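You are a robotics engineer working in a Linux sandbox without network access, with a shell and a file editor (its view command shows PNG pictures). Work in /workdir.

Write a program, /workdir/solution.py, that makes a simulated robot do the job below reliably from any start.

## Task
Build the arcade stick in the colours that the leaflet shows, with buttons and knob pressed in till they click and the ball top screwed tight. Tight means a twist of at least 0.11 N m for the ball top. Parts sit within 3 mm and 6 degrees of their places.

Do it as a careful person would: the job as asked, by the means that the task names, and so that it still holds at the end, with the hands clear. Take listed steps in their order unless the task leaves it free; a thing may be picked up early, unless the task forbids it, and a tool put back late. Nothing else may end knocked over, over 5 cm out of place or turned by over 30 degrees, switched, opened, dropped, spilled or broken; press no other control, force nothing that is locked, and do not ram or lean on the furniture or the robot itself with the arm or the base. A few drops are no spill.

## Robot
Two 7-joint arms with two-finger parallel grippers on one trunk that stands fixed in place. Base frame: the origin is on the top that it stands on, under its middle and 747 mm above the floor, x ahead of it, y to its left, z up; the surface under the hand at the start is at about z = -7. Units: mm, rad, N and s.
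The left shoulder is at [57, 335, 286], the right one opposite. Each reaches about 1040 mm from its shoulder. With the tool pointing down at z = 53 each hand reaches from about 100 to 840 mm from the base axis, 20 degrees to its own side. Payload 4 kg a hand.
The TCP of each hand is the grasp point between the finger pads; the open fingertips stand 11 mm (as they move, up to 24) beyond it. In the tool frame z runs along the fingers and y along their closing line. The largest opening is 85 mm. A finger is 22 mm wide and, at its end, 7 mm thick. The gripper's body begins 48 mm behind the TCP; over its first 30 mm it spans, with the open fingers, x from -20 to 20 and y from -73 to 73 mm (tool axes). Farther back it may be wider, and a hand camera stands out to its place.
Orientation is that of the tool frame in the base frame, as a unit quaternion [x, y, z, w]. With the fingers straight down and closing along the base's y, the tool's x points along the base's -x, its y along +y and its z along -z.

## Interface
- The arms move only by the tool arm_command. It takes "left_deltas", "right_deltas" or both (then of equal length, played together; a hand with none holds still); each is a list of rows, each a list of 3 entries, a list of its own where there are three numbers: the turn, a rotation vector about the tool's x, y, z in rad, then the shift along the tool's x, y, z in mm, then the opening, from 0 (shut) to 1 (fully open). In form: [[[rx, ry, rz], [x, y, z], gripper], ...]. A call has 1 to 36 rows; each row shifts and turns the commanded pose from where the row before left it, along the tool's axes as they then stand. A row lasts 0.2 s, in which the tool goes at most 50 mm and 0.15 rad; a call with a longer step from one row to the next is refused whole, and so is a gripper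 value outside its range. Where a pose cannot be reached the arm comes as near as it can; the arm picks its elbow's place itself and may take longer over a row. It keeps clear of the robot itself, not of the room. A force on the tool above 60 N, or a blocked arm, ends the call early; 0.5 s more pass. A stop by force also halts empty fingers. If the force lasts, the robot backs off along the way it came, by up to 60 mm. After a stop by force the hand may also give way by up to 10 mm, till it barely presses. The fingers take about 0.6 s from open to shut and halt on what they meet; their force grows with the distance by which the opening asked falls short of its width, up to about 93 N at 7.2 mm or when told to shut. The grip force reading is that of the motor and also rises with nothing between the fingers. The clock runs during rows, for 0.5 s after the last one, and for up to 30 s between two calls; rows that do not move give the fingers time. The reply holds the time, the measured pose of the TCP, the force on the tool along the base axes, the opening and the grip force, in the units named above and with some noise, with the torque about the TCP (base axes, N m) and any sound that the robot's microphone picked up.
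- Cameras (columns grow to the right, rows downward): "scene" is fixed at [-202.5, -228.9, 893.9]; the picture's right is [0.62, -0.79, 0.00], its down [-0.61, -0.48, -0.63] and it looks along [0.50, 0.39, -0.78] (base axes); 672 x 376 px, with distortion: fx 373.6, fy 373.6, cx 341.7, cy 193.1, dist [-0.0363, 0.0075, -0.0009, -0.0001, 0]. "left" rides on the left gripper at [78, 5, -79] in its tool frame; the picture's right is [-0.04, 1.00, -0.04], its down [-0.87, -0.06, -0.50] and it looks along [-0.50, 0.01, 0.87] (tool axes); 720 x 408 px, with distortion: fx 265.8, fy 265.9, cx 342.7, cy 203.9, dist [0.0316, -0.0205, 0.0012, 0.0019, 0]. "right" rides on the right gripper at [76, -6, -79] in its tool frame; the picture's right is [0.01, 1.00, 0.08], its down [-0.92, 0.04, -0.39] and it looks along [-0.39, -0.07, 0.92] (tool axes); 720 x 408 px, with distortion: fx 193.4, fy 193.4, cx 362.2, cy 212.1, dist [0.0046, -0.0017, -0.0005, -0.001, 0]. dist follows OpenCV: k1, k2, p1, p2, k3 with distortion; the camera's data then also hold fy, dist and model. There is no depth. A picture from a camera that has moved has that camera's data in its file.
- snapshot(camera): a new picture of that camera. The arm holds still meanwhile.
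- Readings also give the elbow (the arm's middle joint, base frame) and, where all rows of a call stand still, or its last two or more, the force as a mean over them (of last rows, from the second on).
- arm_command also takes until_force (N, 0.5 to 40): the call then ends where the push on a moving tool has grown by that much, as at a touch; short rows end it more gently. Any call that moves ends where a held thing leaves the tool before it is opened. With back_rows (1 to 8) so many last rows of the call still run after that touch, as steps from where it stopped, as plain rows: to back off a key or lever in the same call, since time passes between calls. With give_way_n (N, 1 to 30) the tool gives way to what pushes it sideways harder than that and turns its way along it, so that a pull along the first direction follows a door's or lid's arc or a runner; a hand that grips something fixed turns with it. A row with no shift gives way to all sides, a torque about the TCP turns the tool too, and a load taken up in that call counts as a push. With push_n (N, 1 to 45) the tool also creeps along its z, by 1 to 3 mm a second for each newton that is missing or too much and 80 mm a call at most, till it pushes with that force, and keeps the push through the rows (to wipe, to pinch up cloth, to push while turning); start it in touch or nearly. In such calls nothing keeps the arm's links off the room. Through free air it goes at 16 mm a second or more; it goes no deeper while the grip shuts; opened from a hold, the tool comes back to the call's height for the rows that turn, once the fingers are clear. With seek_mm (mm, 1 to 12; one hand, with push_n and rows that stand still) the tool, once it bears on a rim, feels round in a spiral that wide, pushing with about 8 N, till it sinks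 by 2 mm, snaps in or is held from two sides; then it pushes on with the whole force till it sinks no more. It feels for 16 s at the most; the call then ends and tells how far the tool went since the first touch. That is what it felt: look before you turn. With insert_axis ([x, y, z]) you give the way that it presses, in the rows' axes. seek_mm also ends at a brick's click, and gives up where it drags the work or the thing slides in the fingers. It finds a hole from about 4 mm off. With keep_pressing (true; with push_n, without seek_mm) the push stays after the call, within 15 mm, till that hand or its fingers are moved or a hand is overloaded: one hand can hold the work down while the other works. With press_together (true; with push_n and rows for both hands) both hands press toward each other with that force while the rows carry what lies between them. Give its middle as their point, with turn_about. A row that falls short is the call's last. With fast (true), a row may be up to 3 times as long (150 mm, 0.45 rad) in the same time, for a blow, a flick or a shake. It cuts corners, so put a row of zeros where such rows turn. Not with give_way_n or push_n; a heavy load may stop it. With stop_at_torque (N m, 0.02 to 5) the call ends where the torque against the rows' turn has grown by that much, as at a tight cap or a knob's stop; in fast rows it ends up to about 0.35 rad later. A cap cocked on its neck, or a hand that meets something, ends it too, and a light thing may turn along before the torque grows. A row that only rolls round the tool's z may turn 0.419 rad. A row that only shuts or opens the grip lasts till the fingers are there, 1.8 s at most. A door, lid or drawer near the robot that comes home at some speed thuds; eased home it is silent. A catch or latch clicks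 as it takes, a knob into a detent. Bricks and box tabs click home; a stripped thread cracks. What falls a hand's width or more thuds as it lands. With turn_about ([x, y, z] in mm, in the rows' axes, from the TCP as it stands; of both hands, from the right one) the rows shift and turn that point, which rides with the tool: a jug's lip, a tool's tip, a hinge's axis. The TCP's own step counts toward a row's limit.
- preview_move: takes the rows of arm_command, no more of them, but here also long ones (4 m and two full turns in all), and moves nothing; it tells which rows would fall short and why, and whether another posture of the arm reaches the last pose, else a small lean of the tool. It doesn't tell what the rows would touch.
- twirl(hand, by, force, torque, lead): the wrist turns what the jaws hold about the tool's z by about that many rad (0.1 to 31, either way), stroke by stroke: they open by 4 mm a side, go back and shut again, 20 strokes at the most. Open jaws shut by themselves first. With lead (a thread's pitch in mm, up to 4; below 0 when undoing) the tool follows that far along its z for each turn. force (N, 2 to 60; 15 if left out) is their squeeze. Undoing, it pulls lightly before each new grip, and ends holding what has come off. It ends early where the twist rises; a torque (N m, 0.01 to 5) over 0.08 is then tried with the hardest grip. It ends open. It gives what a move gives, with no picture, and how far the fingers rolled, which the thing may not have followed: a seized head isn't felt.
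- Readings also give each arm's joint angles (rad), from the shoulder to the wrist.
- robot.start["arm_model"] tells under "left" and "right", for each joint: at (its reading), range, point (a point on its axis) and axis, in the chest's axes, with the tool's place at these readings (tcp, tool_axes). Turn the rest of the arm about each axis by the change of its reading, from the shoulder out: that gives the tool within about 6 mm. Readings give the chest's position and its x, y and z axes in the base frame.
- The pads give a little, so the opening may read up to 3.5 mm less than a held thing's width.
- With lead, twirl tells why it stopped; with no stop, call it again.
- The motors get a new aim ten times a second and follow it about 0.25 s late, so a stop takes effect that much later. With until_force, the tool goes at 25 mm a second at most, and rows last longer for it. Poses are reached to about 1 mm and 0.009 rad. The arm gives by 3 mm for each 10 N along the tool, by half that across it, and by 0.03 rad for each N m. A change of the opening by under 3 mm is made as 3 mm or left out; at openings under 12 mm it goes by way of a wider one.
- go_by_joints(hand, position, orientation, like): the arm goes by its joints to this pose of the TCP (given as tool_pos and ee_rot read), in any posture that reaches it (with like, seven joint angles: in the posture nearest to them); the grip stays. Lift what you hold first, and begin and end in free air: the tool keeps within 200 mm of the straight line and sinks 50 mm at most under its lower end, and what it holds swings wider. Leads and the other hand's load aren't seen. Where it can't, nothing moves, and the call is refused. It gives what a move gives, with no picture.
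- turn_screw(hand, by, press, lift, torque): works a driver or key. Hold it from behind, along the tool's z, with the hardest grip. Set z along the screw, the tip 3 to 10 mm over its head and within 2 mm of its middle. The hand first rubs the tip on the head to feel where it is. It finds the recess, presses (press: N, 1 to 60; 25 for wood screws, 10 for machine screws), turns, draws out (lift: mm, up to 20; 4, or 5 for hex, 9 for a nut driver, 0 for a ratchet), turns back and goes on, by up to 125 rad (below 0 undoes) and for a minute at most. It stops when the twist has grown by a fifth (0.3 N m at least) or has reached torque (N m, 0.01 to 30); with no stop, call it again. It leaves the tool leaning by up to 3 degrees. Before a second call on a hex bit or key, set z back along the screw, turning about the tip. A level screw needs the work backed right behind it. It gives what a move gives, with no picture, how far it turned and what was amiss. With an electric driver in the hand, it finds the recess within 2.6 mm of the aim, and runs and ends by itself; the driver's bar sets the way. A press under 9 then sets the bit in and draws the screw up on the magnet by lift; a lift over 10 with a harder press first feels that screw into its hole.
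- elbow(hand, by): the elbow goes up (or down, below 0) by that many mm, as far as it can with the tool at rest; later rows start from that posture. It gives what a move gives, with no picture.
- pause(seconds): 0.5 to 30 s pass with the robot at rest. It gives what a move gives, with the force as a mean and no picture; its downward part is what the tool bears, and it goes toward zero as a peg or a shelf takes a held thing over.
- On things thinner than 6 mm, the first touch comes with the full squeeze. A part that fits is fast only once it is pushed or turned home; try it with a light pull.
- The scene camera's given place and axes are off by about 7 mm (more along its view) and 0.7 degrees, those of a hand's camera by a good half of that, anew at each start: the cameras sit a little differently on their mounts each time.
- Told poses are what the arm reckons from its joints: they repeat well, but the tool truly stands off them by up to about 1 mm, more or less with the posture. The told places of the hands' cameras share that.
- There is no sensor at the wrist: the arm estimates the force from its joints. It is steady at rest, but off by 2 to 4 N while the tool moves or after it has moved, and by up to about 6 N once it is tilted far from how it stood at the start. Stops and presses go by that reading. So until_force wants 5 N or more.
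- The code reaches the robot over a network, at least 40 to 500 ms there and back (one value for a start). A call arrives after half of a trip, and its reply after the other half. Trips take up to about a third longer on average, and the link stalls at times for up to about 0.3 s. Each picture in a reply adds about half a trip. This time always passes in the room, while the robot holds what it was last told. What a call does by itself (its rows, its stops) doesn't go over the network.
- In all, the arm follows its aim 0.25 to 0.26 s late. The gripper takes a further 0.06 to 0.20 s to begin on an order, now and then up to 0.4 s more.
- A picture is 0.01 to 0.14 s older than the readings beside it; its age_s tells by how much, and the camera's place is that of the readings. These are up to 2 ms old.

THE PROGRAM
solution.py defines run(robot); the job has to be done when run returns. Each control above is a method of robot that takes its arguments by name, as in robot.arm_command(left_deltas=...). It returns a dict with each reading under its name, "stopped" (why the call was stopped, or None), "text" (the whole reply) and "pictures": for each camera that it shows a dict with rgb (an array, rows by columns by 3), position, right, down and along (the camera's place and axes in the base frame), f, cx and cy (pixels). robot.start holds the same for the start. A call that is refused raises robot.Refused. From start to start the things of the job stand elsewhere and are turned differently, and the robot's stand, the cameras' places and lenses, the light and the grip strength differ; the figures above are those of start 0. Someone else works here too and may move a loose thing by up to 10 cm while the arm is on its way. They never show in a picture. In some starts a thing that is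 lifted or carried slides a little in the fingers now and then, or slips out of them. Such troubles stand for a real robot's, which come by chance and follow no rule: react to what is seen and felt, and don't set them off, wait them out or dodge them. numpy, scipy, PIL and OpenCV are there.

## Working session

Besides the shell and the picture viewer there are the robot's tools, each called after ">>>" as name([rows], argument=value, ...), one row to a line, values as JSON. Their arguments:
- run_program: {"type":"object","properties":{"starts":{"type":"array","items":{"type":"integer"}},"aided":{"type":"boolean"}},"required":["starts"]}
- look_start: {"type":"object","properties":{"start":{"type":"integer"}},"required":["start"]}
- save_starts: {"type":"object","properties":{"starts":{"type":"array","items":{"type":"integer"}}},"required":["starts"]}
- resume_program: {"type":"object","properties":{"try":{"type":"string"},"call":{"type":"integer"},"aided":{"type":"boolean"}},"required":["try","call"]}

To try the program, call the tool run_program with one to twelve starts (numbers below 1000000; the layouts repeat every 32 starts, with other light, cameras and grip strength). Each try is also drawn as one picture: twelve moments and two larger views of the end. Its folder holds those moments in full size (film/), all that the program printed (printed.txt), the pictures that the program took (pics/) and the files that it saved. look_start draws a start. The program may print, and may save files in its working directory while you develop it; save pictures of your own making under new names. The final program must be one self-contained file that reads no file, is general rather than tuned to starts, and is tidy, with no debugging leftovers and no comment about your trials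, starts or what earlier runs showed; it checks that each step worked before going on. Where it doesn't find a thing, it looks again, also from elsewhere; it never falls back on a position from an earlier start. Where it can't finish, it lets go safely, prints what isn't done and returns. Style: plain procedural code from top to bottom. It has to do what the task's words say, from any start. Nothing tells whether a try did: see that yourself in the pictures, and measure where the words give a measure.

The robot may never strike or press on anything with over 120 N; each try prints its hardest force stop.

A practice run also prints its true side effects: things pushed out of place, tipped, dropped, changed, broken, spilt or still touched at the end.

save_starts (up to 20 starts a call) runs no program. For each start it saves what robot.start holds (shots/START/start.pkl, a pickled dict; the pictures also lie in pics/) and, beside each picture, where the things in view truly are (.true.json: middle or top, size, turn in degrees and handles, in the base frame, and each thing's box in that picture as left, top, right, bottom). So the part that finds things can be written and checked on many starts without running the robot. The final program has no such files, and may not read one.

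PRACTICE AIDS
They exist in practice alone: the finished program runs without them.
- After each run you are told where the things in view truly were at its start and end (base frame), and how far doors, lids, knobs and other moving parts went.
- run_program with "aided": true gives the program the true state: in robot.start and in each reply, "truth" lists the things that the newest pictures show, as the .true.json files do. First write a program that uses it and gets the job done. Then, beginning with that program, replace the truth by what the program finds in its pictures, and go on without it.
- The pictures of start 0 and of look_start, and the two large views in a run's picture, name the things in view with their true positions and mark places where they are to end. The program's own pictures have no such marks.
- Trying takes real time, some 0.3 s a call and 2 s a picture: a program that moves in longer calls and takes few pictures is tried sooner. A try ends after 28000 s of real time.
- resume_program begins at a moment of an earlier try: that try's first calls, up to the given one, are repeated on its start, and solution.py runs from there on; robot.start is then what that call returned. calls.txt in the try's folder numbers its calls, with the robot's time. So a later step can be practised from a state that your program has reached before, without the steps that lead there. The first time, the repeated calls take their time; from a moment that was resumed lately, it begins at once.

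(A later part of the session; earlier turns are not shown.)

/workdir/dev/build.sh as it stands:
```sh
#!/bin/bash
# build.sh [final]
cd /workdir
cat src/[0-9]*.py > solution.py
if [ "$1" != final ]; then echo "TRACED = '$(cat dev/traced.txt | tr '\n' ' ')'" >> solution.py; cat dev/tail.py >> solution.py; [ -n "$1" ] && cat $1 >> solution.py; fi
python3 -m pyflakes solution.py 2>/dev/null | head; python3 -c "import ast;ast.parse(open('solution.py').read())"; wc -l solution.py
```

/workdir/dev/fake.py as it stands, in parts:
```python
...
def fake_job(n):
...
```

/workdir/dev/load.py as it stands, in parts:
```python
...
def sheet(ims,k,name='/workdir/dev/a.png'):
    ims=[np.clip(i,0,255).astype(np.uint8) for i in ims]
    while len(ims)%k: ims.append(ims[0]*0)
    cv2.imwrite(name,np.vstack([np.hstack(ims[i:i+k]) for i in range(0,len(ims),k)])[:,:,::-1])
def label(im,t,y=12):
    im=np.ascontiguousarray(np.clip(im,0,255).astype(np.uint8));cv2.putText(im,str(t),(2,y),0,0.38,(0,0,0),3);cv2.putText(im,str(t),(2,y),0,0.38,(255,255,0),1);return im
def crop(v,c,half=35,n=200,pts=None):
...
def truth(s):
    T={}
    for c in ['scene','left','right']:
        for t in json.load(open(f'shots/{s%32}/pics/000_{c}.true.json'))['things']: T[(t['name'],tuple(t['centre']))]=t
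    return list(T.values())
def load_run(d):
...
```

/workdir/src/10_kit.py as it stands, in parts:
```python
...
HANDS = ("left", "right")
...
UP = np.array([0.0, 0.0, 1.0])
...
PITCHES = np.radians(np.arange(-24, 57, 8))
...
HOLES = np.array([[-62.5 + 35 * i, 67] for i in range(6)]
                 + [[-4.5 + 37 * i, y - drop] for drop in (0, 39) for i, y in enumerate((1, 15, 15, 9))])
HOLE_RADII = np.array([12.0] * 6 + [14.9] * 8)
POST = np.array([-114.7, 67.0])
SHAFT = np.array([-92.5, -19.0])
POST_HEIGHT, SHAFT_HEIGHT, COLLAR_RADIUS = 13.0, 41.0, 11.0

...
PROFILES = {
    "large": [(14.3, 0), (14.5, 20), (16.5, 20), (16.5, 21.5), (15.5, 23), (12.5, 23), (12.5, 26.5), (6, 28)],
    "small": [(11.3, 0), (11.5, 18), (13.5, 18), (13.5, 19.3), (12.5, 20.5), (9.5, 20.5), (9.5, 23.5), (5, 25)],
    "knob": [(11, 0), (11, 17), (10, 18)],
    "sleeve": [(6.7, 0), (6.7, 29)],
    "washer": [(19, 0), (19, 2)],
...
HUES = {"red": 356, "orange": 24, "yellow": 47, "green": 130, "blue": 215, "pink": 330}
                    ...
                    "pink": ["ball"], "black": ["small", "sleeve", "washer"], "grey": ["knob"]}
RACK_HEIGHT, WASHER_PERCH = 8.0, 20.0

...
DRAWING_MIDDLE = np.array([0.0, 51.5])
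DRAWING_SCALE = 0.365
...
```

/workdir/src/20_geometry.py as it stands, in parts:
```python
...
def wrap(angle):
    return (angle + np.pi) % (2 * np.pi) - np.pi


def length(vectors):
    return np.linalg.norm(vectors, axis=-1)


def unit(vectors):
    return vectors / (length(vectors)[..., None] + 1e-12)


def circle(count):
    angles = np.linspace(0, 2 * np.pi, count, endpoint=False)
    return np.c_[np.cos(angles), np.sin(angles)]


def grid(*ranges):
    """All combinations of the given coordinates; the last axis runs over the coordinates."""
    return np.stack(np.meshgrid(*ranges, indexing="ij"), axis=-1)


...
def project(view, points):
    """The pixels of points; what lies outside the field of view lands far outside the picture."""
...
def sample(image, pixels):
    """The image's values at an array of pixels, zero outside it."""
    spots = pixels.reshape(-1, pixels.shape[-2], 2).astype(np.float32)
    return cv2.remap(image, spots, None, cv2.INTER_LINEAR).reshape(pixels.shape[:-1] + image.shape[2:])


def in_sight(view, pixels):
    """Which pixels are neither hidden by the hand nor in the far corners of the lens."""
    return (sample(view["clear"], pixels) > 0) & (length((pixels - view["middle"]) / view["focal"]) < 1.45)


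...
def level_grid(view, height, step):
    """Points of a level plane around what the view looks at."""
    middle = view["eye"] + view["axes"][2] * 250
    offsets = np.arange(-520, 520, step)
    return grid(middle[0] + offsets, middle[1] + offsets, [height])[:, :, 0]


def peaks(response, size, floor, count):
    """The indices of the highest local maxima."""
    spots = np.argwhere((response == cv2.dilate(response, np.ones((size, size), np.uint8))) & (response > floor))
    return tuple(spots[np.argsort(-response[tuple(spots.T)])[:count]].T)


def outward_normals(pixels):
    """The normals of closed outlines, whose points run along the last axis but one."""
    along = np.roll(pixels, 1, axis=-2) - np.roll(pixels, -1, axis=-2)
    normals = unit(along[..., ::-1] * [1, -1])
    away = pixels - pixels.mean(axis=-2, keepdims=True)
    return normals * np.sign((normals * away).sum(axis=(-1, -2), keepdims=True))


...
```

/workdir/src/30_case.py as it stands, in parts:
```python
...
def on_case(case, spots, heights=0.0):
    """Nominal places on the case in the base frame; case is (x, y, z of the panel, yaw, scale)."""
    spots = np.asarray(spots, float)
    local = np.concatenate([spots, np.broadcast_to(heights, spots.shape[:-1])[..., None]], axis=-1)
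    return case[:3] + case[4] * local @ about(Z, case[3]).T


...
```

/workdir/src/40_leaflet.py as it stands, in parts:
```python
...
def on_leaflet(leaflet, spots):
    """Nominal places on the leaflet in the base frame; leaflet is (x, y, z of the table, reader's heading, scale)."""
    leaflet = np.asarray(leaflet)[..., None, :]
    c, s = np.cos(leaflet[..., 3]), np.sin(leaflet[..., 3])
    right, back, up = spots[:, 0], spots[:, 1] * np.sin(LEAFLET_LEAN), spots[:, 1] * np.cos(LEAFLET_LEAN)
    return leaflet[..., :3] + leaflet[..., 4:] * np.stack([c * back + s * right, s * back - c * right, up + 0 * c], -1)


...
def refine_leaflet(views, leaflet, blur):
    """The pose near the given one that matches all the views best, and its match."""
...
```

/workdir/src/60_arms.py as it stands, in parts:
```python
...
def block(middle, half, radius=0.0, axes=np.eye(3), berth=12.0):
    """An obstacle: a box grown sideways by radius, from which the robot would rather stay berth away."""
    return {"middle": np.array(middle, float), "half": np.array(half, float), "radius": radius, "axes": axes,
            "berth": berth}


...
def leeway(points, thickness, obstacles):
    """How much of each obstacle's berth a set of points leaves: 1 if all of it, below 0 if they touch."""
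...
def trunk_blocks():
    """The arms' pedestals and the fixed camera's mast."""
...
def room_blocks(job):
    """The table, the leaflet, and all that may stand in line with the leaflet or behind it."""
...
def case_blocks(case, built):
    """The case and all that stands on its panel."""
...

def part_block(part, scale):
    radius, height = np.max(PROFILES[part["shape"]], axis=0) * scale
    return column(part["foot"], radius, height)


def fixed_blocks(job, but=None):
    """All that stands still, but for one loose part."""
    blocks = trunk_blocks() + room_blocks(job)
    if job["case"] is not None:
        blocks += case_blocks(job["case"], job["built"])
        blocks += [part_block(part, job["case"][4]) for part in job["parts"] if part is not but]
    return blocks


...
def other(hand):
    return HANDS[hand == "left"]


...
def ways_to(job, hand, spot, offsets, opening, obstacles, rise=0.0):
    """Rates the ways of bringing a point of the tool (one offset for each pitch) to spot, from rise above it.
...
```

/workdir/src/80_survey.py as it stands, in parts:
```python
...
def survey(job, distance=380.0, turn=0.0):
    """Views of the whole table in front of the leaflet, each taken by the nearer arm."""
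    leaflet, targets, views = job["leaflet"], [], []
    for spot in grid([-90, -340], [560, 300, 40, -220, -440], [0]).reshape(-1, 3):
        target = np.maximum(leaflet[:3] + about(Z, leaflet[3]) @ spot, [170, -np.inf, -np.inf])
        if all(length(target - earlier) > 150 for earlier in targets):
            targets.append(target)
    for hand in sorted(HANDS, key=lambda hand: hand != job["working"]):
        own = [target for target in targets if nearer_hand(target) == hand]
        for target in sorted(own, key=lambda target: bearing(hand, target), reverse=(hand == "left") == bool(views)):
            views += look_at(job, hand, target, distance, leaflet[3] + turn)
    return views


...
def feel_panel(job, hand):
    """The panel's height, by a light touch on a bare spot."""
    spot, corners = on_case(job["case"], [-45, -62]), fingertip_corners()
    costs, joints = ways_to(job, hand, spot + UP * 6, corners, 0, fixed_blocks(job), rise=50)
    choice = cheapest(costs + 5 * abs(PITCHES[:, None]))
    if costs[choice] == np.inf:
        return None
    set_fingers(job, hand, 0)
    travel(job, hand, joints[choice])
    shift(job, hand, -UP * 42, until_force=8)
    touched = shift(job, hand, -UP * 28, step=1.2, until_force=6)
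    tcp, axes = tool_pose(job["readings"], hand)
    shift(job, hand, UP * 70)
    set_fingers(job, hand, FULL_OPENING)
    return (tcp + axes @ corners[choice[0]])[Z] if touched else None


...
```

View /workdir/dev/a.png

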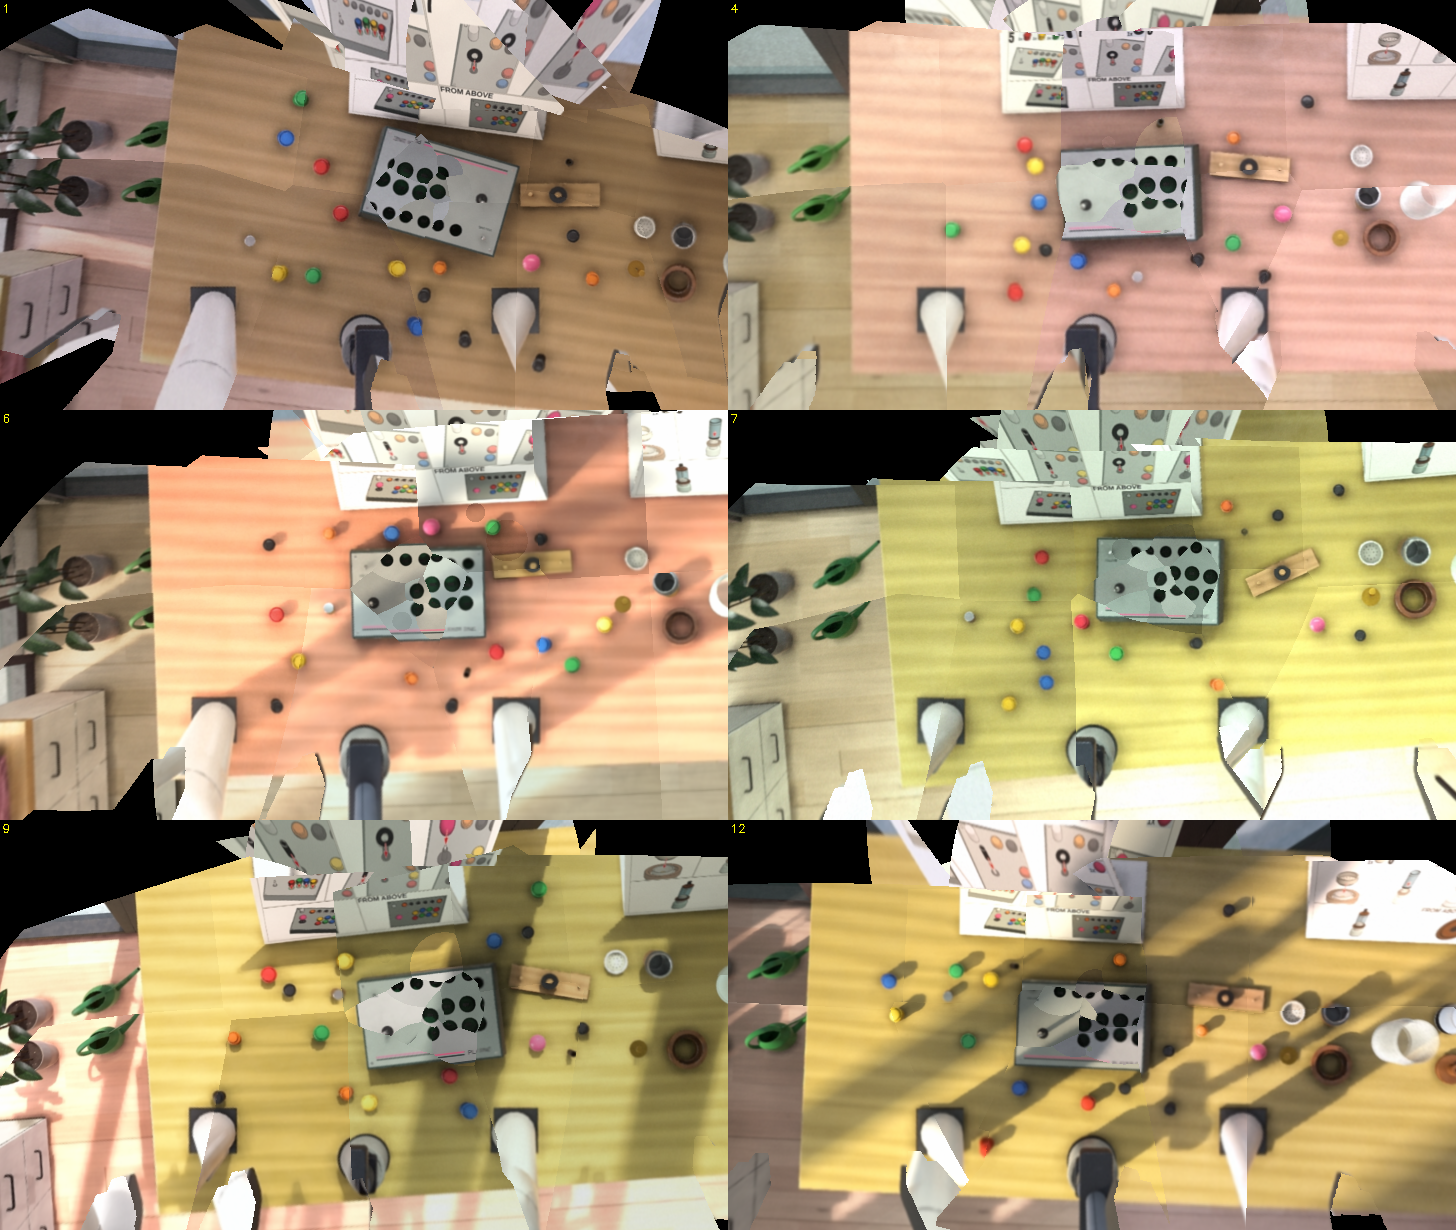

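```bash
cd /workdir && cat > src/50_parts.py <<'EOF'
# ---------------------------------------------------------------- seeing the loose parts

def new_part(colour, shape, scale, foot, axis=UP):
    profile = np.array(PROFILES[shape]) * scale
    radius, height = profile.max(axis=0)
    return {"colour": colour, "shape": shape, "profile": profile, "radius": radius, "height": height,
            "foot": foot, "axis": axis}


def middle_of(part):
    return part["foot"] + part["axis"] * part["height"] / 2


def square_to(direction):
    """Two unit vectors at right angles to the direction and to each other."""
    first = unit(np.cross(direction, np.eye(3)[abs(direction).argmin()]))
    return np.array([first, np.cross(direction, first)])


def part_rings(part, count):
    """Points on the part's surface, by ring of its profile."""
    radii, heights = part["profile"].T[..., None, None]
    return part["foot"] + heights * part["axis"] + radii * (circle(count) @ square_to(part["axis"]))


def silhouette(part, eye):
    """The part's outline as seen from eye, as points on the plane through its middle that faces the eye."""
    rays, toward = part_rings(part, 32) - eye, middle_of(part) - eye
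    across = square_to(unit(toward))
    flat = rays @ across.T * (toward @ toward / (rays @ toward))[..., None]
    mask = np.zeros((320, 320), np.uint8)
    for pair in zip(flat, flat[1:]):
        cv2.fillConvexPoly(mask, cv2.convexHull((np.vstack(pair) * 6 + 160).round().astype(np.int32)), 1)
    contour = cv2.findContours(mask, cv2.RETR_EXTERNAL, cv2.CHAIN_APPROX_NONE)[0][0][:, 0]
    return middle_of(part) + (contour[np.arange(48) * len(contour) // 48] - 160) / 6 @ across


def edge_support(view, pixels):
    """For outlines in a picture: how well the edges under them run along them (-1 to 1), and how strong they are."""
    x, y = np.moveaxis(outward_normals(pixels), -1, 0)
    xx, xy, yy = np.moveaxis(sample(view["slopes"], pixels), -1, 0)
    seen = in_sight(view, pixels)
    agreement = seen * ((xx - yy) * (x * x - y * y) + 4 * xy * x * y) / (xx + yy + 25)
    counted = np.maximum(seen.sum(axis=-1), 0.6 * seen.shape[-1])
    return agreement.sum(axis=-1) / counted, (np.maximum(agreement, 0) * (xx + yy) ** 0.25).sum(axis=-1) / counted


def fit_part(view, part, reach, directions=np.eye(3)[:2]):
    """The part shifted along two directions, by up to reach, to where the picture shows it best, with its match."""
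    for span in (reach, reach / 5):
        shifts = grid(*[np.linspace(-span, span, 15)] * 2).reshape(-1, 2) @ directions
        match, strength = edge_support(view, project(view, silhouette(part, view["eye"]) + shifts[:, None]))
        part = dict(part, foot=part["foot"] + shifts[strength.argmax()], match=match[strength.argmax()])
    return part


def colours_within(view, part):
    """The colours seen inside the part's outline."""
    middle = middle_of(part)
    points = middle + (silhouette(part, view["eye"]) - middle) * np.array([0.3, 0.55, 0.7, 0.8])[:, None, None]
    return sample(view["rgb"], project(view, points)).reshape(-1, 3)


def to_hsv(colours):
    return np.moveaxis(cv2.cvtColor(np.float32(colours).reshape(1, -1, 3), cv2.COLOR_RGB2HSV)[0], -1, 0)


def blobs(view, height):
    """Places on a level plane where something small stands out from all that is around it."""
    plane = level_grid(view, height, 2.5)
    pixels = project(view, plane)
    tones = np.log(sample(view["rgb"], pixels) + 25)
    tones = cv2.GaussianBlur(tones - 0.6 * tones.mean(axis=-1, keepdims=True), (0, 0), 1.6)
    contrasts = [length(tones - np.roll(tones, step, axis=(0, 1))) for step in (circle(12) * 11).round().astype(int)]
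    response = cv2.GaussianBlur(np.sort(contrasts, axis=0)[:4].mean(axis=0), (0, 0), 2)
    response *= in_sight(view, pixels) & (unit(view["eye"] - plane)[..., Z] > 0.6)
    return plane[peaks(response, 11, 0.05, 120)]


EOF
cat > dev/t1.py <<'EOF'
exec(open('dev/load.py').read())
RUNS=[0,1,2,3,4,5,6,7,9,12,15]
def true_parts(s,job):
    out=[]
    for t in truth(s):
        n=t['name'].split()
        if 'case' in n: continue
        col,sh=(n[1],n[0]) if 'button' in n else {'sleeve':('black','sleeve'),'washer':('black','washer'),'knob':('grey','knob')}[n[-1]]
        p=new_part(col,sh,job['case'][4],np.r_[t['centre'][:2],t['foot_top_z'][0]]);out.append(p)
    return out
EOF
python3 -c "
exec(open('dev/t1.py').read())
from collections import defaultdict
D=defaultdict(list)
for s in RUNS:
    job=load_run(f'010_start{s}');V=job['views'][3:]
    V=[v for v in V if v['eye'][2]>300];B=[blobs(v,job['table']+17) for v in V]
    for p in true_parts(s,job):
        m=middle_of(p)
        for v,b in zip(V,B):
            if unit(v['eye']-m)[2]>0.7 and in_sight(v,project(v,silhouette(p,v['eye']))).all() and leeway(np.linspace(m,v['eye'],40),10,trunk_blocks()+case_blocks(job['case'],[])).min()>0:
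                f=fit_part(v,p,6);h,sa,va=to_hsv(np.median(colours_within(v,f),axis=0))[:,0]
                D[p['colour'],p['shape']].append((length(b[:,:2]-m[:2]).min(),length(f['foot']-p['foot']),f['match'],(h+60)%360-60,sa,va))
for k,d in D.items():
    d=np.array(d);print(k,len(d),' | '.join(' '.join('%.2f'%x if abs(x)<2 else '%.0f'%x for x in np.percentile(c,[1,10,50,90,99])) for c in d.T))
"
```

```text
('black', 'sleeve') 45 0.27 0.76 2 4 6 | 0.20 0.42 0.87 1.58 3 | 0.88 0.92 0.97 0.98 0.98 | 13 19 27 42 53 | 0.18 0.28 0.40 0.51 0.63 | 34 40 58 82 90
('black', 'washer') 53 4 6 8 12 23 | 0.21 0.26 1.04 2 3 | 0.80 0.86 0.94 0.97 0.98 | -51 -5 27 190 282 | 0.01 0.03 0.10 0.23 0.34 | 47 51 61 88 112
('red', 'large') 94 0.33 1.08 3 8 14 | 0.16 0.38 0.92 1.85 3 | 0.58 0.79 0.86 0.92 0.94 | -6 -4 4 9 11 | 0.59 0.65 0.69 0.80 0.82 | 117 171 210 240 252
('yellow', 'large') 84 0.16 0.93 4 14 16 | 0.23 0.52 1.10 2 3 | 0.57 0.70 0.82 0.91 0.94 | 43 44 49 55 58 | 0.46 0.60 0.72 0.78 0.84 | 172 205 240 253 254
('blue', 'large') 87 0.19 0.55 1.49 3 4 | 0.17 0.38 0.86 1.85 3 | 0.75 0.85 0.93 0.95 0.97 | 209 213 217 223 226 | 0.54 0.57 0.61 0.67 0.70 | 90 119 177 218 230
('green', 'large') 86 0.28 0.60 1.58 3 5 | 0.00 0.21 0.97 1.92 4 | 0.74 0.82 0.88 0.92 0.95 | 120 125 130 139 141 | 0.46 0.48 0.54 0.57 0.59 | 91 108 159 193 208
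('orange', 'small') 57 0.64 1.42 4 11 15 | 0.10 0.54 1.00 2 4 | 0.47 0.69 0.78 0.86 0.88 | 18 21 24 29 30 | 0.54 0.64 0.72 0.82 0.85 | 150 174 210 248 251
('black', 'small') 164 0.58 1.14 5 10 15 | 0.17 0.24 0.87 1.78 3 | 0.70 0.85 0.95 0.97 0.98 | -50 -20 28 92 260 | 0.03 0.07 0.12 0.22 0.30 | 35 46 62 74 90
('grey', 'knob') 6 1.52 1.73 2 11 18 | 0.40 0.50 0.79 1.70 2 | 0.71 0.74 0.82 0.85 0.86 | -34 -20 31 275 286 | 0.04 0.04 0.06 0.08 0.09 | 192 192 199 230 250
```

```bash
cd /workdir && python3 - <<'EOF'
p='src/10_kit.py'; s=open(p).read()
a=s.index('HUES ='); b=s.index('RACK_HEIGHT')
s=s[:a]+'''HUES = {"red": 3, "orange": 24, "yellow": 49, "green": 131, "blue": 217, "pink": 335}
COLOURS = {"large": ["red", "yellow", "green", "blue"], "small": ["orange", "black"], "knob": ["grey"],
           "sleeve": ["black"], "washer": ["black"], "ball": ["pink"]}
'''+s[b:]
open(p,'w').write(s)
p='src/50_parts.py'; s=open(p).read()
a=s.index('def colours_within'); b=s.index('def blobs')
s=s[:a]+'''def likeness(colour, rgb):
    """How much each of an array of RGB values looks like the named colour, from 0 to 1."""
    hue, saturation, value = cv2.cvtColor(np.float32(rgb).reshape(1, -1, 3), cv2.COLOR_RGB2HSV)[0].T
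    if colour == "black":
        return np.interp(value, (100, 170), (1, 0)) * np.interp(saturation * value, (35, 75), (1, 0))
    if colour == "grey":
        return np.interp(value, (60, 110), (0, 1)) * np.interp(saturation, (0.2, 0.4), (1, 0))
    return np.exp(-(wrap(np.radians(hue - HUES[colour])) / 0.3) ** 2) * np.interp(saturation, (0.2, 0.4), (0, 1))


def colour_match(view, part, colour):
    """How well what lies inside the part's outline bears out the colour; glossy sides may mirror other colours."""
    middle = middle_of(part)
    points = middle + (silhouette(part, view["eye"]) - middle) * np.array([0.3, 0.55, 0.7, 0.8])[:, None, None]
    return np.sort(likeness(colour, sample(view["rgb"], project(view, points))))[-80:].mean()


'''+s[b:]
s=s.replace('''        part = dict(part, foot=part["foot"] + shifts[strength.argmax()], match=match[strength.argmax()])
    return part
''','''        part = dict(part, foot=part["foot"] + shifts[strength.argmax()])
    colours = {colour: colour_match(view, part, colour) for colour in COLOURS[part["shape"]]}
    colour = part["colour"] or max(colours, key=colours.get)
    return dict(part, colour=colour, match=match[strength.argmax()] * colours[colour])
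''')
s=s.replace("(0, 0), 1.6)","(0, 0), 2.2)").replace("mean(axis=0), (0, 0), 2)","mean(axis=0), (0, 0), 2.5)").replace("11, 0.05, 120","11, 0.035, 120")
open(p,'w').write(s)
EOF
cat > src/82_finding.py <<'EOF'
def view_quality(job, view, spots):
    """How steeply the view looks down on each spot; 0 where it does not show it."""
    pixels = project(view, spots[:, None] + 20 * circle(8) @ np.eye(2, 3))
    rays = np.linspace(spots, view["eye"], 40, axis=1)
    screens = trunk_blocks() + room_blocks(job)[1:2] + case_blocks(job["case"], job["built"])[:1]
    shown = (in_sight(view, pixels).mean(axis=1) > 0.8) & (leeway(rays, 3, screens).min(axis=1) > 0)
    return shown * unit(view["eye"] - spots)[:, Z]


def confirm_part(part, views):
    """The part as several views together show it; their parallax tells whether it stands on the rack."""
    fits = [fit_part(view, part, 8) for view in views]
    feet, matches = np.array([fit["foot"] for fit in fits]), np.array([fit["match"] for fit in fits])
    rays = np.array([view["eye"] for view in views]) - feet
    weights = np.maximum(matches, 0.01) ** 4
    options = []
    for rise, doubt in ((0, 0), (RACK_HEIGHT, 2)):
        foot = np.average(feet + rise * rays / rays[:, Z:], axis=0, weights=weights)
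        options.append((np.average(length(feet + rise * rays / rays[:, Z:] - foot) ** 2, weights=weights) + doubt, foot))
    spread, foot = min(options, key=lambda option: option[0])
    return dict(part, foot=foot, match=(np.sort(matches)[-3:].sum() + 0.15) / (min(len(fits), 3) + 0.3) - spread / 100)


def find_parts(job, views):
    """All that looks like a part of the kit in these views, the likeliest first."""
    scale, table, found = job["case"][4], job["table"], []
    for view in views:
        spots = blobs(view, table + 17)
        qualities = np.array([view_quality(job, each, spots) for each in views]) if len(spots) else np.zeros((0, 0))
        for spot, quality in zip(spots, qualities.T):
            best_views = [views[index] for index in np.argsort(-quality)[:4] if quality[index] > 0.5]
            if any(view is each for each in best_views[:2]):
                for shape in PROFILES:
                    foot = np.r_[spot[:2], table + WASHER_PERCH * scale * (shape == "washer")]
                    part = fit_part(view, new_part(None, shape, scale, foot), 14)
                    if part["match"] > 0.4:
                        found.append(confirm_part(part, best_views))
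    parts = []
    for part in sorted(found, key=lambda part: -part["match"]):
        if part["match"] > 0.35 and not any(overlap(part, better) for better in parts):
            parts.append(part)
    return parts


def overlap(first, second):
    return length((middle_of(first) - middle_of(second))[:2]) < 0.9 * (first["radius"] + second["radius"])


EOF
cat > dev/t2.py <<'EOF'
exec(open('dev/t1.py').read())
NEED={('large',c):2 for c in COLOURS['large']};NEED.update({('small','orange'):2,('small','black'):4,('knob','grey'):1,('sleeve','black'):1,('washer','black'):1,('ball','pink'):1})
ims=[]
for s in RUNS:
    job=load_run(f'010_start{s}');V=[v for v in job['views'][3:] if v['n']<26]
    t=time.time();P=find_parts(job,V);T=true_parts(s,job);txt=''
    for k,n in NEED.items():
        Q=[p for p in P if (p['shape'],p['colour'])==k];m=[p['match'] for p in Q]+[0]*5
        if m[n-1]<0.68 or m[n]>0.5:
            txt+=f' {k[0]}-{k[1]} {m[n-1]:.2f}/{m[n]:.2f}'
            for p in Q[n-1:n+1]:
                v=max(V,key=lambda v:view_quality(job,v,middle_of(p)[None])[0]);ims.append(label(crop(v,middle_of(p),35,110,silhouette(p,v['eye'])),f"{s} {k[0]} {p['match']:.2f}"))
        for q in T:
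            if (q['shape'],q['colour'])==k:
                d=min([length(p['foot']-q['foot']) for p in Q[:n]]+[99])
                if d>3: txt+=f' MISS {k} {d:.0f}'
    print(s,len(V),len(P),f'{time.time()-t:.0f}s',txt)
sheet(ims,12)
EOF
python3 dev/t2.py
```

```text
0 10 35 9s  small-orange 0.64/0.61 small-black 0.92/0.72 knob-grey 0.79/0.70 sleeve-black 0.91/0.66
1 10 29 9s  sleeve-black 0.89/0.52 washer-black 0.88/0.65
2 11 34 12s  small-orange 0.67/0.00 small-black 0.91/0.67 sleeve-black 0.92/0.67 ball-pink 0.53/0.00
3 11 28 9s  knob-grey 0.71/0.57 sleeve-black 0.93/0.64
4 11 41 10s  knob-grey 0.73/0.54 sleeve-black 0.91/0.58 washer-black 0.91/0.55
5 11 39 11s  small-orange 0.73/0.54 sleeve-black 0.92/0.57 washer-black 0.88/0.55
6 11 39 12s  small-orange 0.64/0.00 small-black 0.90/0.52 knob-grey 0.76/0.58 sleeve-black 0.93/0.68 washer-black 0.92/0.53
7 11 40 11s  small-orange 0.74/0.53 knob-grey 0.73/0.71 sleeve-black 0.90/0.61 washer-black 0.91/0.52
9 10 36 13s  large-red 0.63/0.00 large-yellow 0.72/0.51 MISS ('large', 'green') 3 small-orange 0.68/0.00 small-black 0.73/0.52 knob-grey 0.73/0.51 sleeve-black 0.89/0.54
12 11 37 15s  large-red 0.67/0.00 MISS ('large', 'red') 4 small-orange 0.56/0.49 small-black 0.82/0.54 knob-grey 0.67/0.58 sleeve-black 0.89/0.57 washer-black 0.85/0.57
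15 10 43 9s  small-black 0.86/0.59 sleeve-black 0.92/0.63 washer-black 0.91/0.54
```

View /workdir/dev/a.png

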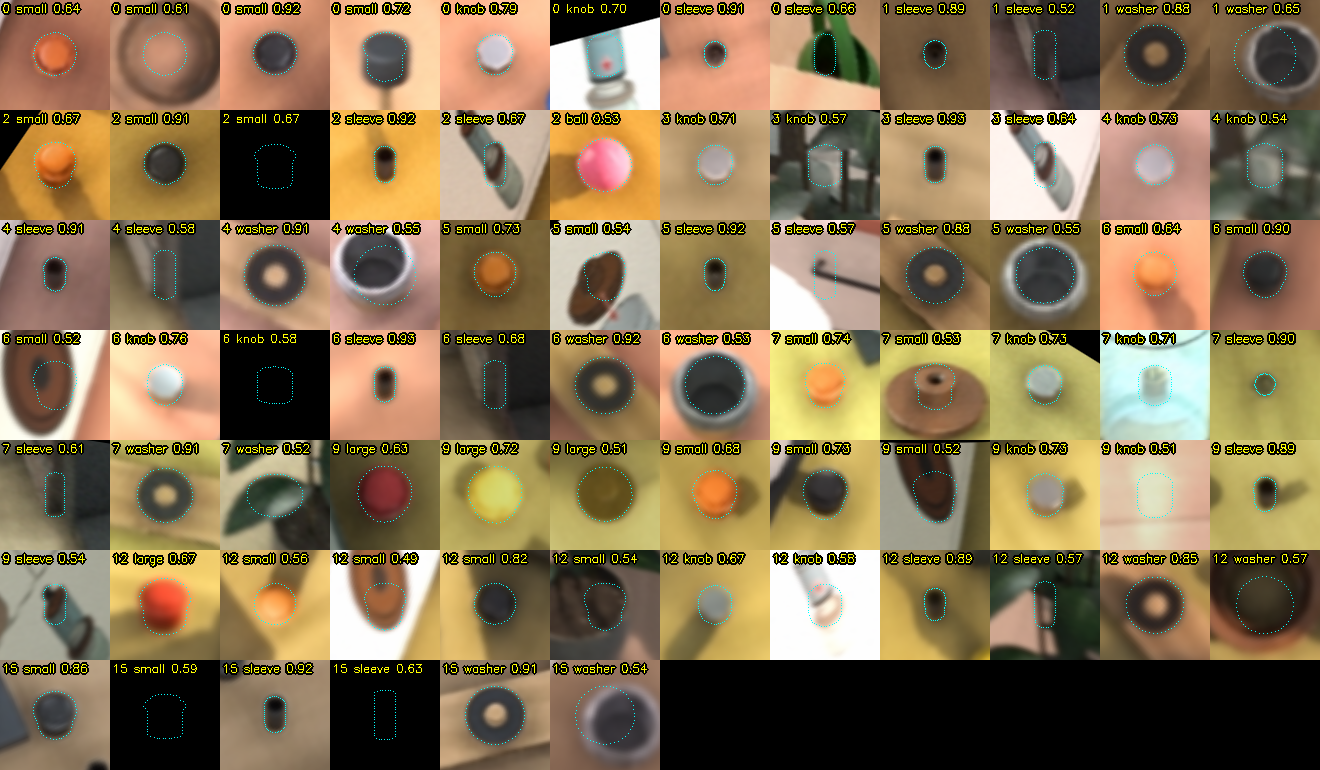

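```bash
cd /workdir && cat >> src/40_leaflet.py <<'EOF'
def read_colours(view, leaflet):
    """The colour that the drawing gives each hole, and how clear the least clear of them is."""
    spots = DRAWING_MIDDLE + DRAWING_SCALE * (HOLES[:, None] + 0.45 * HOLE_RADII[:, None, None] * circle(12))
    colours, clarity = [], 1.0
    for hole, ring in enumerate(spots):
        rgb = sample(view["rgb"], project(view, on_leaflet(leaflet, ring)))
        ranking = sorted((likeness(colour, rgb).mean(), colour) for colour in COLOURS[HOLE_SHAPES[hole]])
        colours.append(ranking[-1][1])
        clarity = min(clarity, ranking[-1][0] - ranking[-2][0])
    return colours, clarity


EOF
sed -i 's/^HOLE_RADII = .*/HOLE_SHAPES = ["small"] * 6 + ["large"] * 8\n&/' src/10_kit.py
python3 -c "
exec(open('dev/t1.py').read())
ims=[]
for s in RUNS:
    job=load_run(f'010_start{s}');m=on_leaflet(job['leaflet'],DRAWING_MIDDLE[None])[0]
    for v in [v for v in job['views'][3:] if abs(length(v['eye']-m)-230)<12 and v['tool'][1][2,2]>-0.85][:2]:
        L,sc=refine_leaflet([v],refine_leaflet([v],job['leaflet'],4)[0],2);c,cl=read_colours(v,L)
        print(s,L,'%.2f'%sc,''.join(x[0] if x!='black' else 'k' for x in c),'%.2f'%cl)
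    g=grid(np.arange(200,0,-1.),np.arange(-335,125,1.))[...,::-1];ims.append(label(sample(v['rgb'],project(v,on_leaflet(L,g.reshape(-1,2)).reshape(*g.shape[:2],3))),s))
sheet(ims,3)
"
```

```text
0 [526.03  28.94  -5.    -0.09   1.  ] 0.93 okkkkorygbbgyr 0.92
0 [526.41  30.    -5.    -0.09   1.  ] 0.91 okkkkorygbbgyr 0.86
1 [ 457.67 -281.79   -5.     -0.13    0.99] 0.91 okkkkorygbbgyr 0.83
1 [ 460.08 -282.09   -5.     -0.13    0.99] 0.91 okkkkorygbbgyr 0.76
2 [ 508.87 -146.09   -5.     -0.06    0.98] 0.92 okkkkorygbbgyr 0.45
2 [ 508.09 -146.29   -5.     -0.06    0.98] 0.92 okkkkorygbbgyr 0.65
3 [532.98 -97.55  -5.    -0.14   0.99] 0.90 okkkkoybgrrgby 0.70
3 [533.07 -98.38  -5.    -0.14   0.99] 0.89 okkkkoybgrrgby 0.89
4 [510.89 -96.34  -5.     0.03   0.92] 0.92 okkkkorygbbgyr 0.84
5 [ 527.03 -165.45   -5.      0.      0.94] 0.91 okkkkorbgyygbr 0.87
5 [ 526.84 -164.36   -5.      0.      0.94] 0.90 okkkkorbgyygbr 0.75
6 [ 547.16 -284.16   -5.      0.06    1.03] 0.90 okkkkorygbbgyr 0.71
6 [ 547.29 -283.8    -5.      0.06    1.03] 0.90 okkkkorygbbgyr 0.35
7 [ 513.29 -126.54   -5.      0.05    1.01] 0.92 okkkkoybgrrgby 0.92
7 [ 513.13 -125.35   -5.      0.05    1.01] 0.91 okkkkoybgrrgby 0.99
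9 [ 514.78 -113.28   -5.      0.11    1.03] 0.92 okkkkoybgrrgby 0.84
9 [ 514.76 -110.5    -5.      0.12    1.03] 0.92 okkkkoybgrrgby 0.85
12 [484.4   -6.12  -5.    -0.05   0.92] 0.86 okkkkorygbbgyr 0.35
12 [483.92  -6.72  -5.    -0.05   0.91] 0.83 okkkkorygbbgyr 0.68
15 [537.96 255.74  -5.    -0.11   0.93] 0.93 okkkkorbgyygbr 0.61
15 [538.28 255.23  -5.    -0.11   0.94] 0.92 okkkkorbgyygbr 0.80
```

View /workdir/dev/a.png

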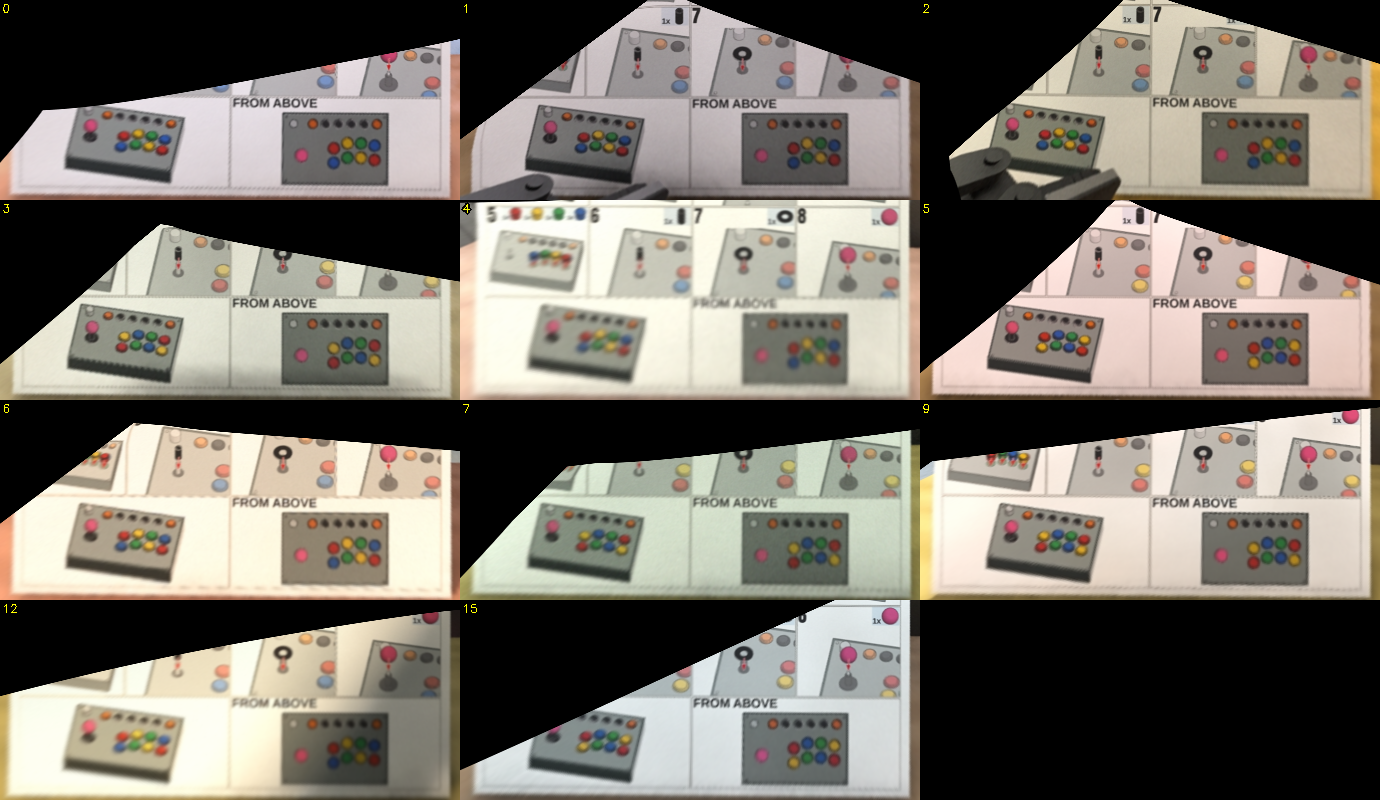

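```bash
cd /workdir
wc -l src/*.py; tail -15 src/40_leaflet.py
```

```text
   62 src/10_kit.py
  158 src/20_geometry.py
   96 src/30_case.py
   81 src/40_leaflet.py
   87 src/50_parts.py
  201 src/60_arms.py
   89 src/70_moves.py
   75 src/80_survey.py
   48 src/82_finding.py
   17 src/99_run.py
  914 total
    return max(fits, key=lambda fit: fit[1], default=(None, 0.0))


def read_colours(view, leaflet):
    """The colour that the drawing gives each hole, and how clear the least clear of them is."""
    spots = DRAWING_MIDDLE + DRAWING_SCALE * (HOLES[:, None] + 0.45 * HOLE_RADII[:, None, None] * circle(12))
    colours, clarity = [], 1.0
    for hole, ring in enumerate(spots):
        rgb = sample(view["rgb"], project(view, on_leaflet(leaflet, ring)))
        ranking = sorted((likeness(colour, rgb).mean(), colour) for colour in COLOURS[HOLE_SHAPES[hole]])
        colours.append(ranking[-1][1])
        clarity = min(clarity, ranking[-1][0] - ranking[-2][0])
    return colours, clarity
```

```bash
cd /workdir && python3 - <<'EOF'
p='src/40_leaflet.py'; s=open(p).read()
a=s.index('def read_colours')
s=s[:a]+'''def read_colours(view, leaflet):
    """The colour that the drawing gives each hole, and how clear the least clear of them is."""
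    def inks(spot, radius):
        spots = DRAWING_MIDDLE + DRAWING_SCALE * (spot + radius * circle(12))
        return sample(view["rgb"], project(view, on_leaflet(leaflet, spots)))

    balance = 110 / (np.median(inks(BARE_SPOT, 15), axis=0) + 1)
    colours, clarity = [], 1.0
    for hole, radius, shape in zip(HOLES, HOLE_RADII, HOLE_SHAPES):
        ranking = sorted((likeness(colour, balance * inks(hole, 0.45 * radius)).mean(), colour) for colour in COLOURS[shape])
        colours.append(ranking[-1][1])
        clarity = min(clarity, ranking[-1][0] - ranking[-2][0])
    return colours, clarity


'''
open(p,'w').write(s)
p='src/10_kit.py'; s=open(p).read()
s=s.replace('POST_HEIGHT, SHAFT','BARE_SPOT = np.array([-45.0, -62.0])\nPOST_HEIGHT, SHAFT')
s=s.replace('''RACK_HEIGHT,''','''# Where each is gripped above its foot, and by how much less than its width the fingers are told to open.
GRIP_HEIGHT = {"large": 20.7, "small": 18.6, "knob": 11.0, "sleeve": 20.0, "washer": 1.5, "ball": 15.0}
SQUEEZE = {"large": 7.0, "small": 7.0, "knob": 5.0, "sleeve": 3.0, "washer": 2.5, "ball": 6.0}
GRIP_POINT = np.array([0.0, 0.0, 19.0])
# The height of its foot over the panel: where it meets its seat, where it is surely led, and where it is let go.
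ENTRY = {"large": (0, -4, -12), "small": (0, -4, -10.5), "knob": (13, 10, 4), "sleeve": (41, 26, 2),
         "washer": (41, 24, 5), "ball": (41, 38.3, 34)}
# The height of its foot over the panel when it is home.
HOME = {"large": -20.0, "small": -18.0, "knob": 2.0, "sleeve": 0.0, "washer": 0.0, "ball": 31.0}
RACK_HEIGHT,''')
open(p,'w').write(s)
p='src/80_survey.py'; s=open(p).read()
s=s.replace('[-45, -62]','BARE_SPOT')
s=s.replace("[170, -np.inf, -np.inf]","[130, -np.inf, -np.inf]")
open(p,'w').write(s)
p='src/50_parts.py'; s=open(p).read()
s=s.replace('''    return np.exp(-(wrap(np.radians(hue - HUES[colour])) / 0.3) ** 2) * np.interp(saturation, (0.2, 0.4), (0, 1))''','''    off_hue = abs((hue - HUES[colour] + 180) % 360 - 180)
    return np.interp(off_hue, (5, 15, 32), (1, 0.85, 0)) * np.interp(saturation, (0.2, 0.4), (0, 1))''')
open(p,'w').write(s)
EOF
cat > src/84_planning.py <<'EOF'
def grip_spot(part):
    return part["foot"] + part["axis"] * part["scale"] * GRIP_HEIGHT[part["shape"]]


def ways_to_pick(job, hand, part):
    blocks = fixed_blocks(job, but=part)
    return ways_to(job, hand, grip_spot(part), GRIP_POINT, 2 * part["radius"] + 12, blocks, rise=PICK_RISE)


def ways_to_place(job, hand, part, step):
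    case, (meet, led, _) = job["case"], ENTRY[part["shape"]]
    spot = on_case(case, step["spot"], led - 2 + GRIP_HEIGHT[part["shape"]])
    blocks = [each for each in fixed_blocks(job, but=part) if length((each["middle"] - spot)[:2]) > 1]
    return ways_to(job, hand, spot, GRIP_POINT, 2 * part["radius"] + 8, blocks, rise=meet - led + PLACE_RISE)


EOF
python3 - <<'EOF'
p='/workdir/src/50_parts.py'; s=open(p).read()
s=s.replace('"foot": foot, "axis": axis}','"scale": scale, "foot": foot, "axis": axis}')
open(p,'w').write(s)
p='/workdir/src/60_arms.py'; s=open(p).read()
a=s.index('def part_block'); b=s.index('def fixed_blocks')
s=s[:a]+s[b:]
s=s.replace('''        blocks += [part_block(part, job["case"][4]) for part in job["parts"] if part is not but]
    return blocks''','''    things = [part for part in distinct(job["parts"]) if but is None or not overlap(part, but)]
    return blocks + [block(middle_of(part), UP * part["height"] / 2, part["radius"]) for part in things]''')
open(p,'w').write(s)
p='/workdir/src/82_finding.py'; s=open(p).read()
a=s.index('    parts = []\n    for part in sorted')
s=s[:a]+'''    return [part for shape in PROFILES for part in distinct([part for part in found if part["shape"] == shape])
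            if part["match"] > 0.3]


'''
s=s.replace('''                        found.append(confirm_part(part, best_views))
''','''                        part = confirm_part(part, best_views)
                        doubt = max(0.9 - quality.max(), 0) / 2 + max(length(spot - job["case"][:3]) - 500, 0) / 1000
                        found.append(dict(part, match=part["match"] - doubt))
''').replace("in these views, the likeliest first.","in these views; one thing may pass for several shapes.")
open(p,'w').write(s)
open('/workdir/src/50_parts.py','a').write('''def overlap(first, second):
    return length((middle_of(first) - middle_of(second))[:2]) < first["radius"] + second["radius"]


def distinct(parts):
    """Of parts that overlap, only the one that matches best."""
    kept = []
    for part in sorted(parts, key=lambda part: -part["match"]):
        if not any(overlap(part, better) for better in kept):
            kept.append(part)
    return kept


''')
p='/workdir/src/10_kit.py'; s=open(p).read()
s=s.replace('RACK_HEIGHT,','PICK_RISE, PLACE_RISE = 75.0, 25.0\nRACK_HEIGHT,')
open(p,'w').write(s)
EOF
cat > dev/t3.py <<'EOF'
exec(open('dev/t1.py').read());exec(open('dev/fake.py').read())
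LF=pickle.load(open('dev/leaf.pkl','rb'))
from collections import Counter
C=Counter()
for s in range(int(sys.argv[1]),32,2):
    job=fake_job(s);c=[t for t in truth(s) if 'case' in t['name']][0];sc=c['size'][0]/291
    job['table']=c['foot_top_z'][0];job['case']=np.r_[c['centre'][:2],job['table']+50*sc,np.radians(c['yaw']),sc];job['leaflet']=np.array(LF[s])
    job['parts']=[dict(p,match=1) for p in true_parts(s,job)];txt=''
    for p in job['parts']:
        spot={'small':HOLES[np.random.randint(6)],'large':HOLES[6+np.random.randint(8)],'knob':POST}.get(p['shape'],SHAFT)
        res=[]
        for h in HANDS:
            a=ways_to_pick(job,h,p)[0].min(1);b=ways_to_place(job,h,p,{'spot':spot})[0].min(1);t=a+b+2*abs(PITCHES)+4*np.maximum(-PITCHES,0);i=t.argmin();res.append((t[i],h,round(np.degrees(PITCHES[i])),a[i],b[i],a.min()))
        r=min(res);C[r[2]]+=1
        if r[0]>3 or abs(r[2])>16: txt+=f"\n   {p['shape']} {p['foot'][:2]} {r[1]} pitch {r[2]} pick {r[3]:.1f} place {r[4]:.1f} bestpick {min(x[5] for x in res):.1f}"
    if txt: print(s,txt)
print(C)
EOF
time (OMP_NUM_THREADS=1 python3 dev/t3.py 0 > dev/o0.txt & OMP_NUM_THREADS=1 python3 dev/t3.py 1 > dev/o1.txt; wait); cat dev/o0.txt dev/o1.txt
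```

```text
0 
   large [247. 486.] right pitch 24 pick 0.1 place 0.0 bestpick 0.0
4 
   small [ 144. -379.] left pitch 24 pick 1.0 place 0.2 bestpick 0.2
6 
   large [ 192. -460.] left pitch 24 pick 0.0 place 0.0 bestpick 0.0
8 
   small [ 189. -480.] left pitch 24 pick 0.0 place 0.5 bestpick 0.0
18 
   large [ 86. -28.] left pitch 40 pick 0.6 place 0.3 bestpick 0.2
20 
   small [  99. -408.] right pitch 48 pick 0.7 place 2.1 bestpick 0.5
   small [ 178. -481.] left pitch 24 pick 0.0 place 0.6 bestpick 0.0
24 
   large [ 289. -447.] left pitch 24 pick 0.0 place 0.1 bestpick 0.0
26 
   large [ 33. 486.] left pitch 32 pick 0.7 place 0.4 bestpick 0.4
30 
   small [ 258. -450.] left pitch 24 pick 0.0 place 0.2 bestpick 0.0
Counter({0: 203, 8: 13, 24: 7, -8: 7, 16: 7, 40: 1, 48: 1, 32: 1})
1 
   washer [ 322. -429.] left pitch 24 pick 0.0 place 0.0 bestpick 0.0
   small [ 139. -502.] left pitch 32 pick 0.0 place 0.5 bestpick 0.0
   small [ -44. -387.] right pitch 40 pick 0.7 place 1.1 bestpick 0.4
   small [ 233. -460.] left pitch 24 pick 0.0 place 0.2 bestpick 0.0
9 
   sleeve [ 241. -456.] left pitch 24 pick 0.0 place 0.1 bestpick 0.0
11 
   large [186. 502.] right pitch 24 pick 0.3 place 0.0 bestpick 0.0
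13 
   large [262. 485.] right pitch 24 pick 0.1 place 0.1 bestpick 0.0
   large [116. 461.] right pitch 24 pick 0.9 place 0.0 bestpick 0.4
15 
   sleeve [163. 407.] right pitch 24 pick 0.1 place 0.0 bestpick 0.1
   large [207. 191.] right pitch 24 pick 0.1 place 0.0 bestpick 0.0
   small [111. 403.] left pitch 48 pick 0.7 place 1.7 bestpick 0.5
17 
   large [ 48. 489.] left pitch 32 pick 0.7 place 0.6 bestpick 0.4
   small [250. 421.] left pitch 24 pick 1.4 place 0.9 bestpick 1.0
19 
   sleeve [ 103. -221.] left pitch 24 pick 0.1 place 0.4 bestpick 0.1
   large [250. 468.] right pitch 24 pick 0.0 place 0.2 bestpick 0.0
21 
   large [167. 414.] left pitch 32 pick 1.0 place 0.3 bestpick 0.9
25 
   large [868. 374.] left pitch 24 pick 0.3 place 0.4 bestpick 0.3
27 
   large [226. 212.] left pitch 24 pick 0.6 place 0.0 bestpick 0.0
   small [  50. -432.] right pitch 40 pick 0.9 place 1.6 bestpick 0.4
29 
   large [149. 377.] right pitch 24 pick 0.7 place 0.2 bestpick 0.2
Counter({0: 179, 8: 16, 24: 14, 16: 14, -8: 8, 32: 3, -16: 3, 40: 2, 48: 1})
real	1m35.518s
user	3m3.375s
sys	0m0.431s
```

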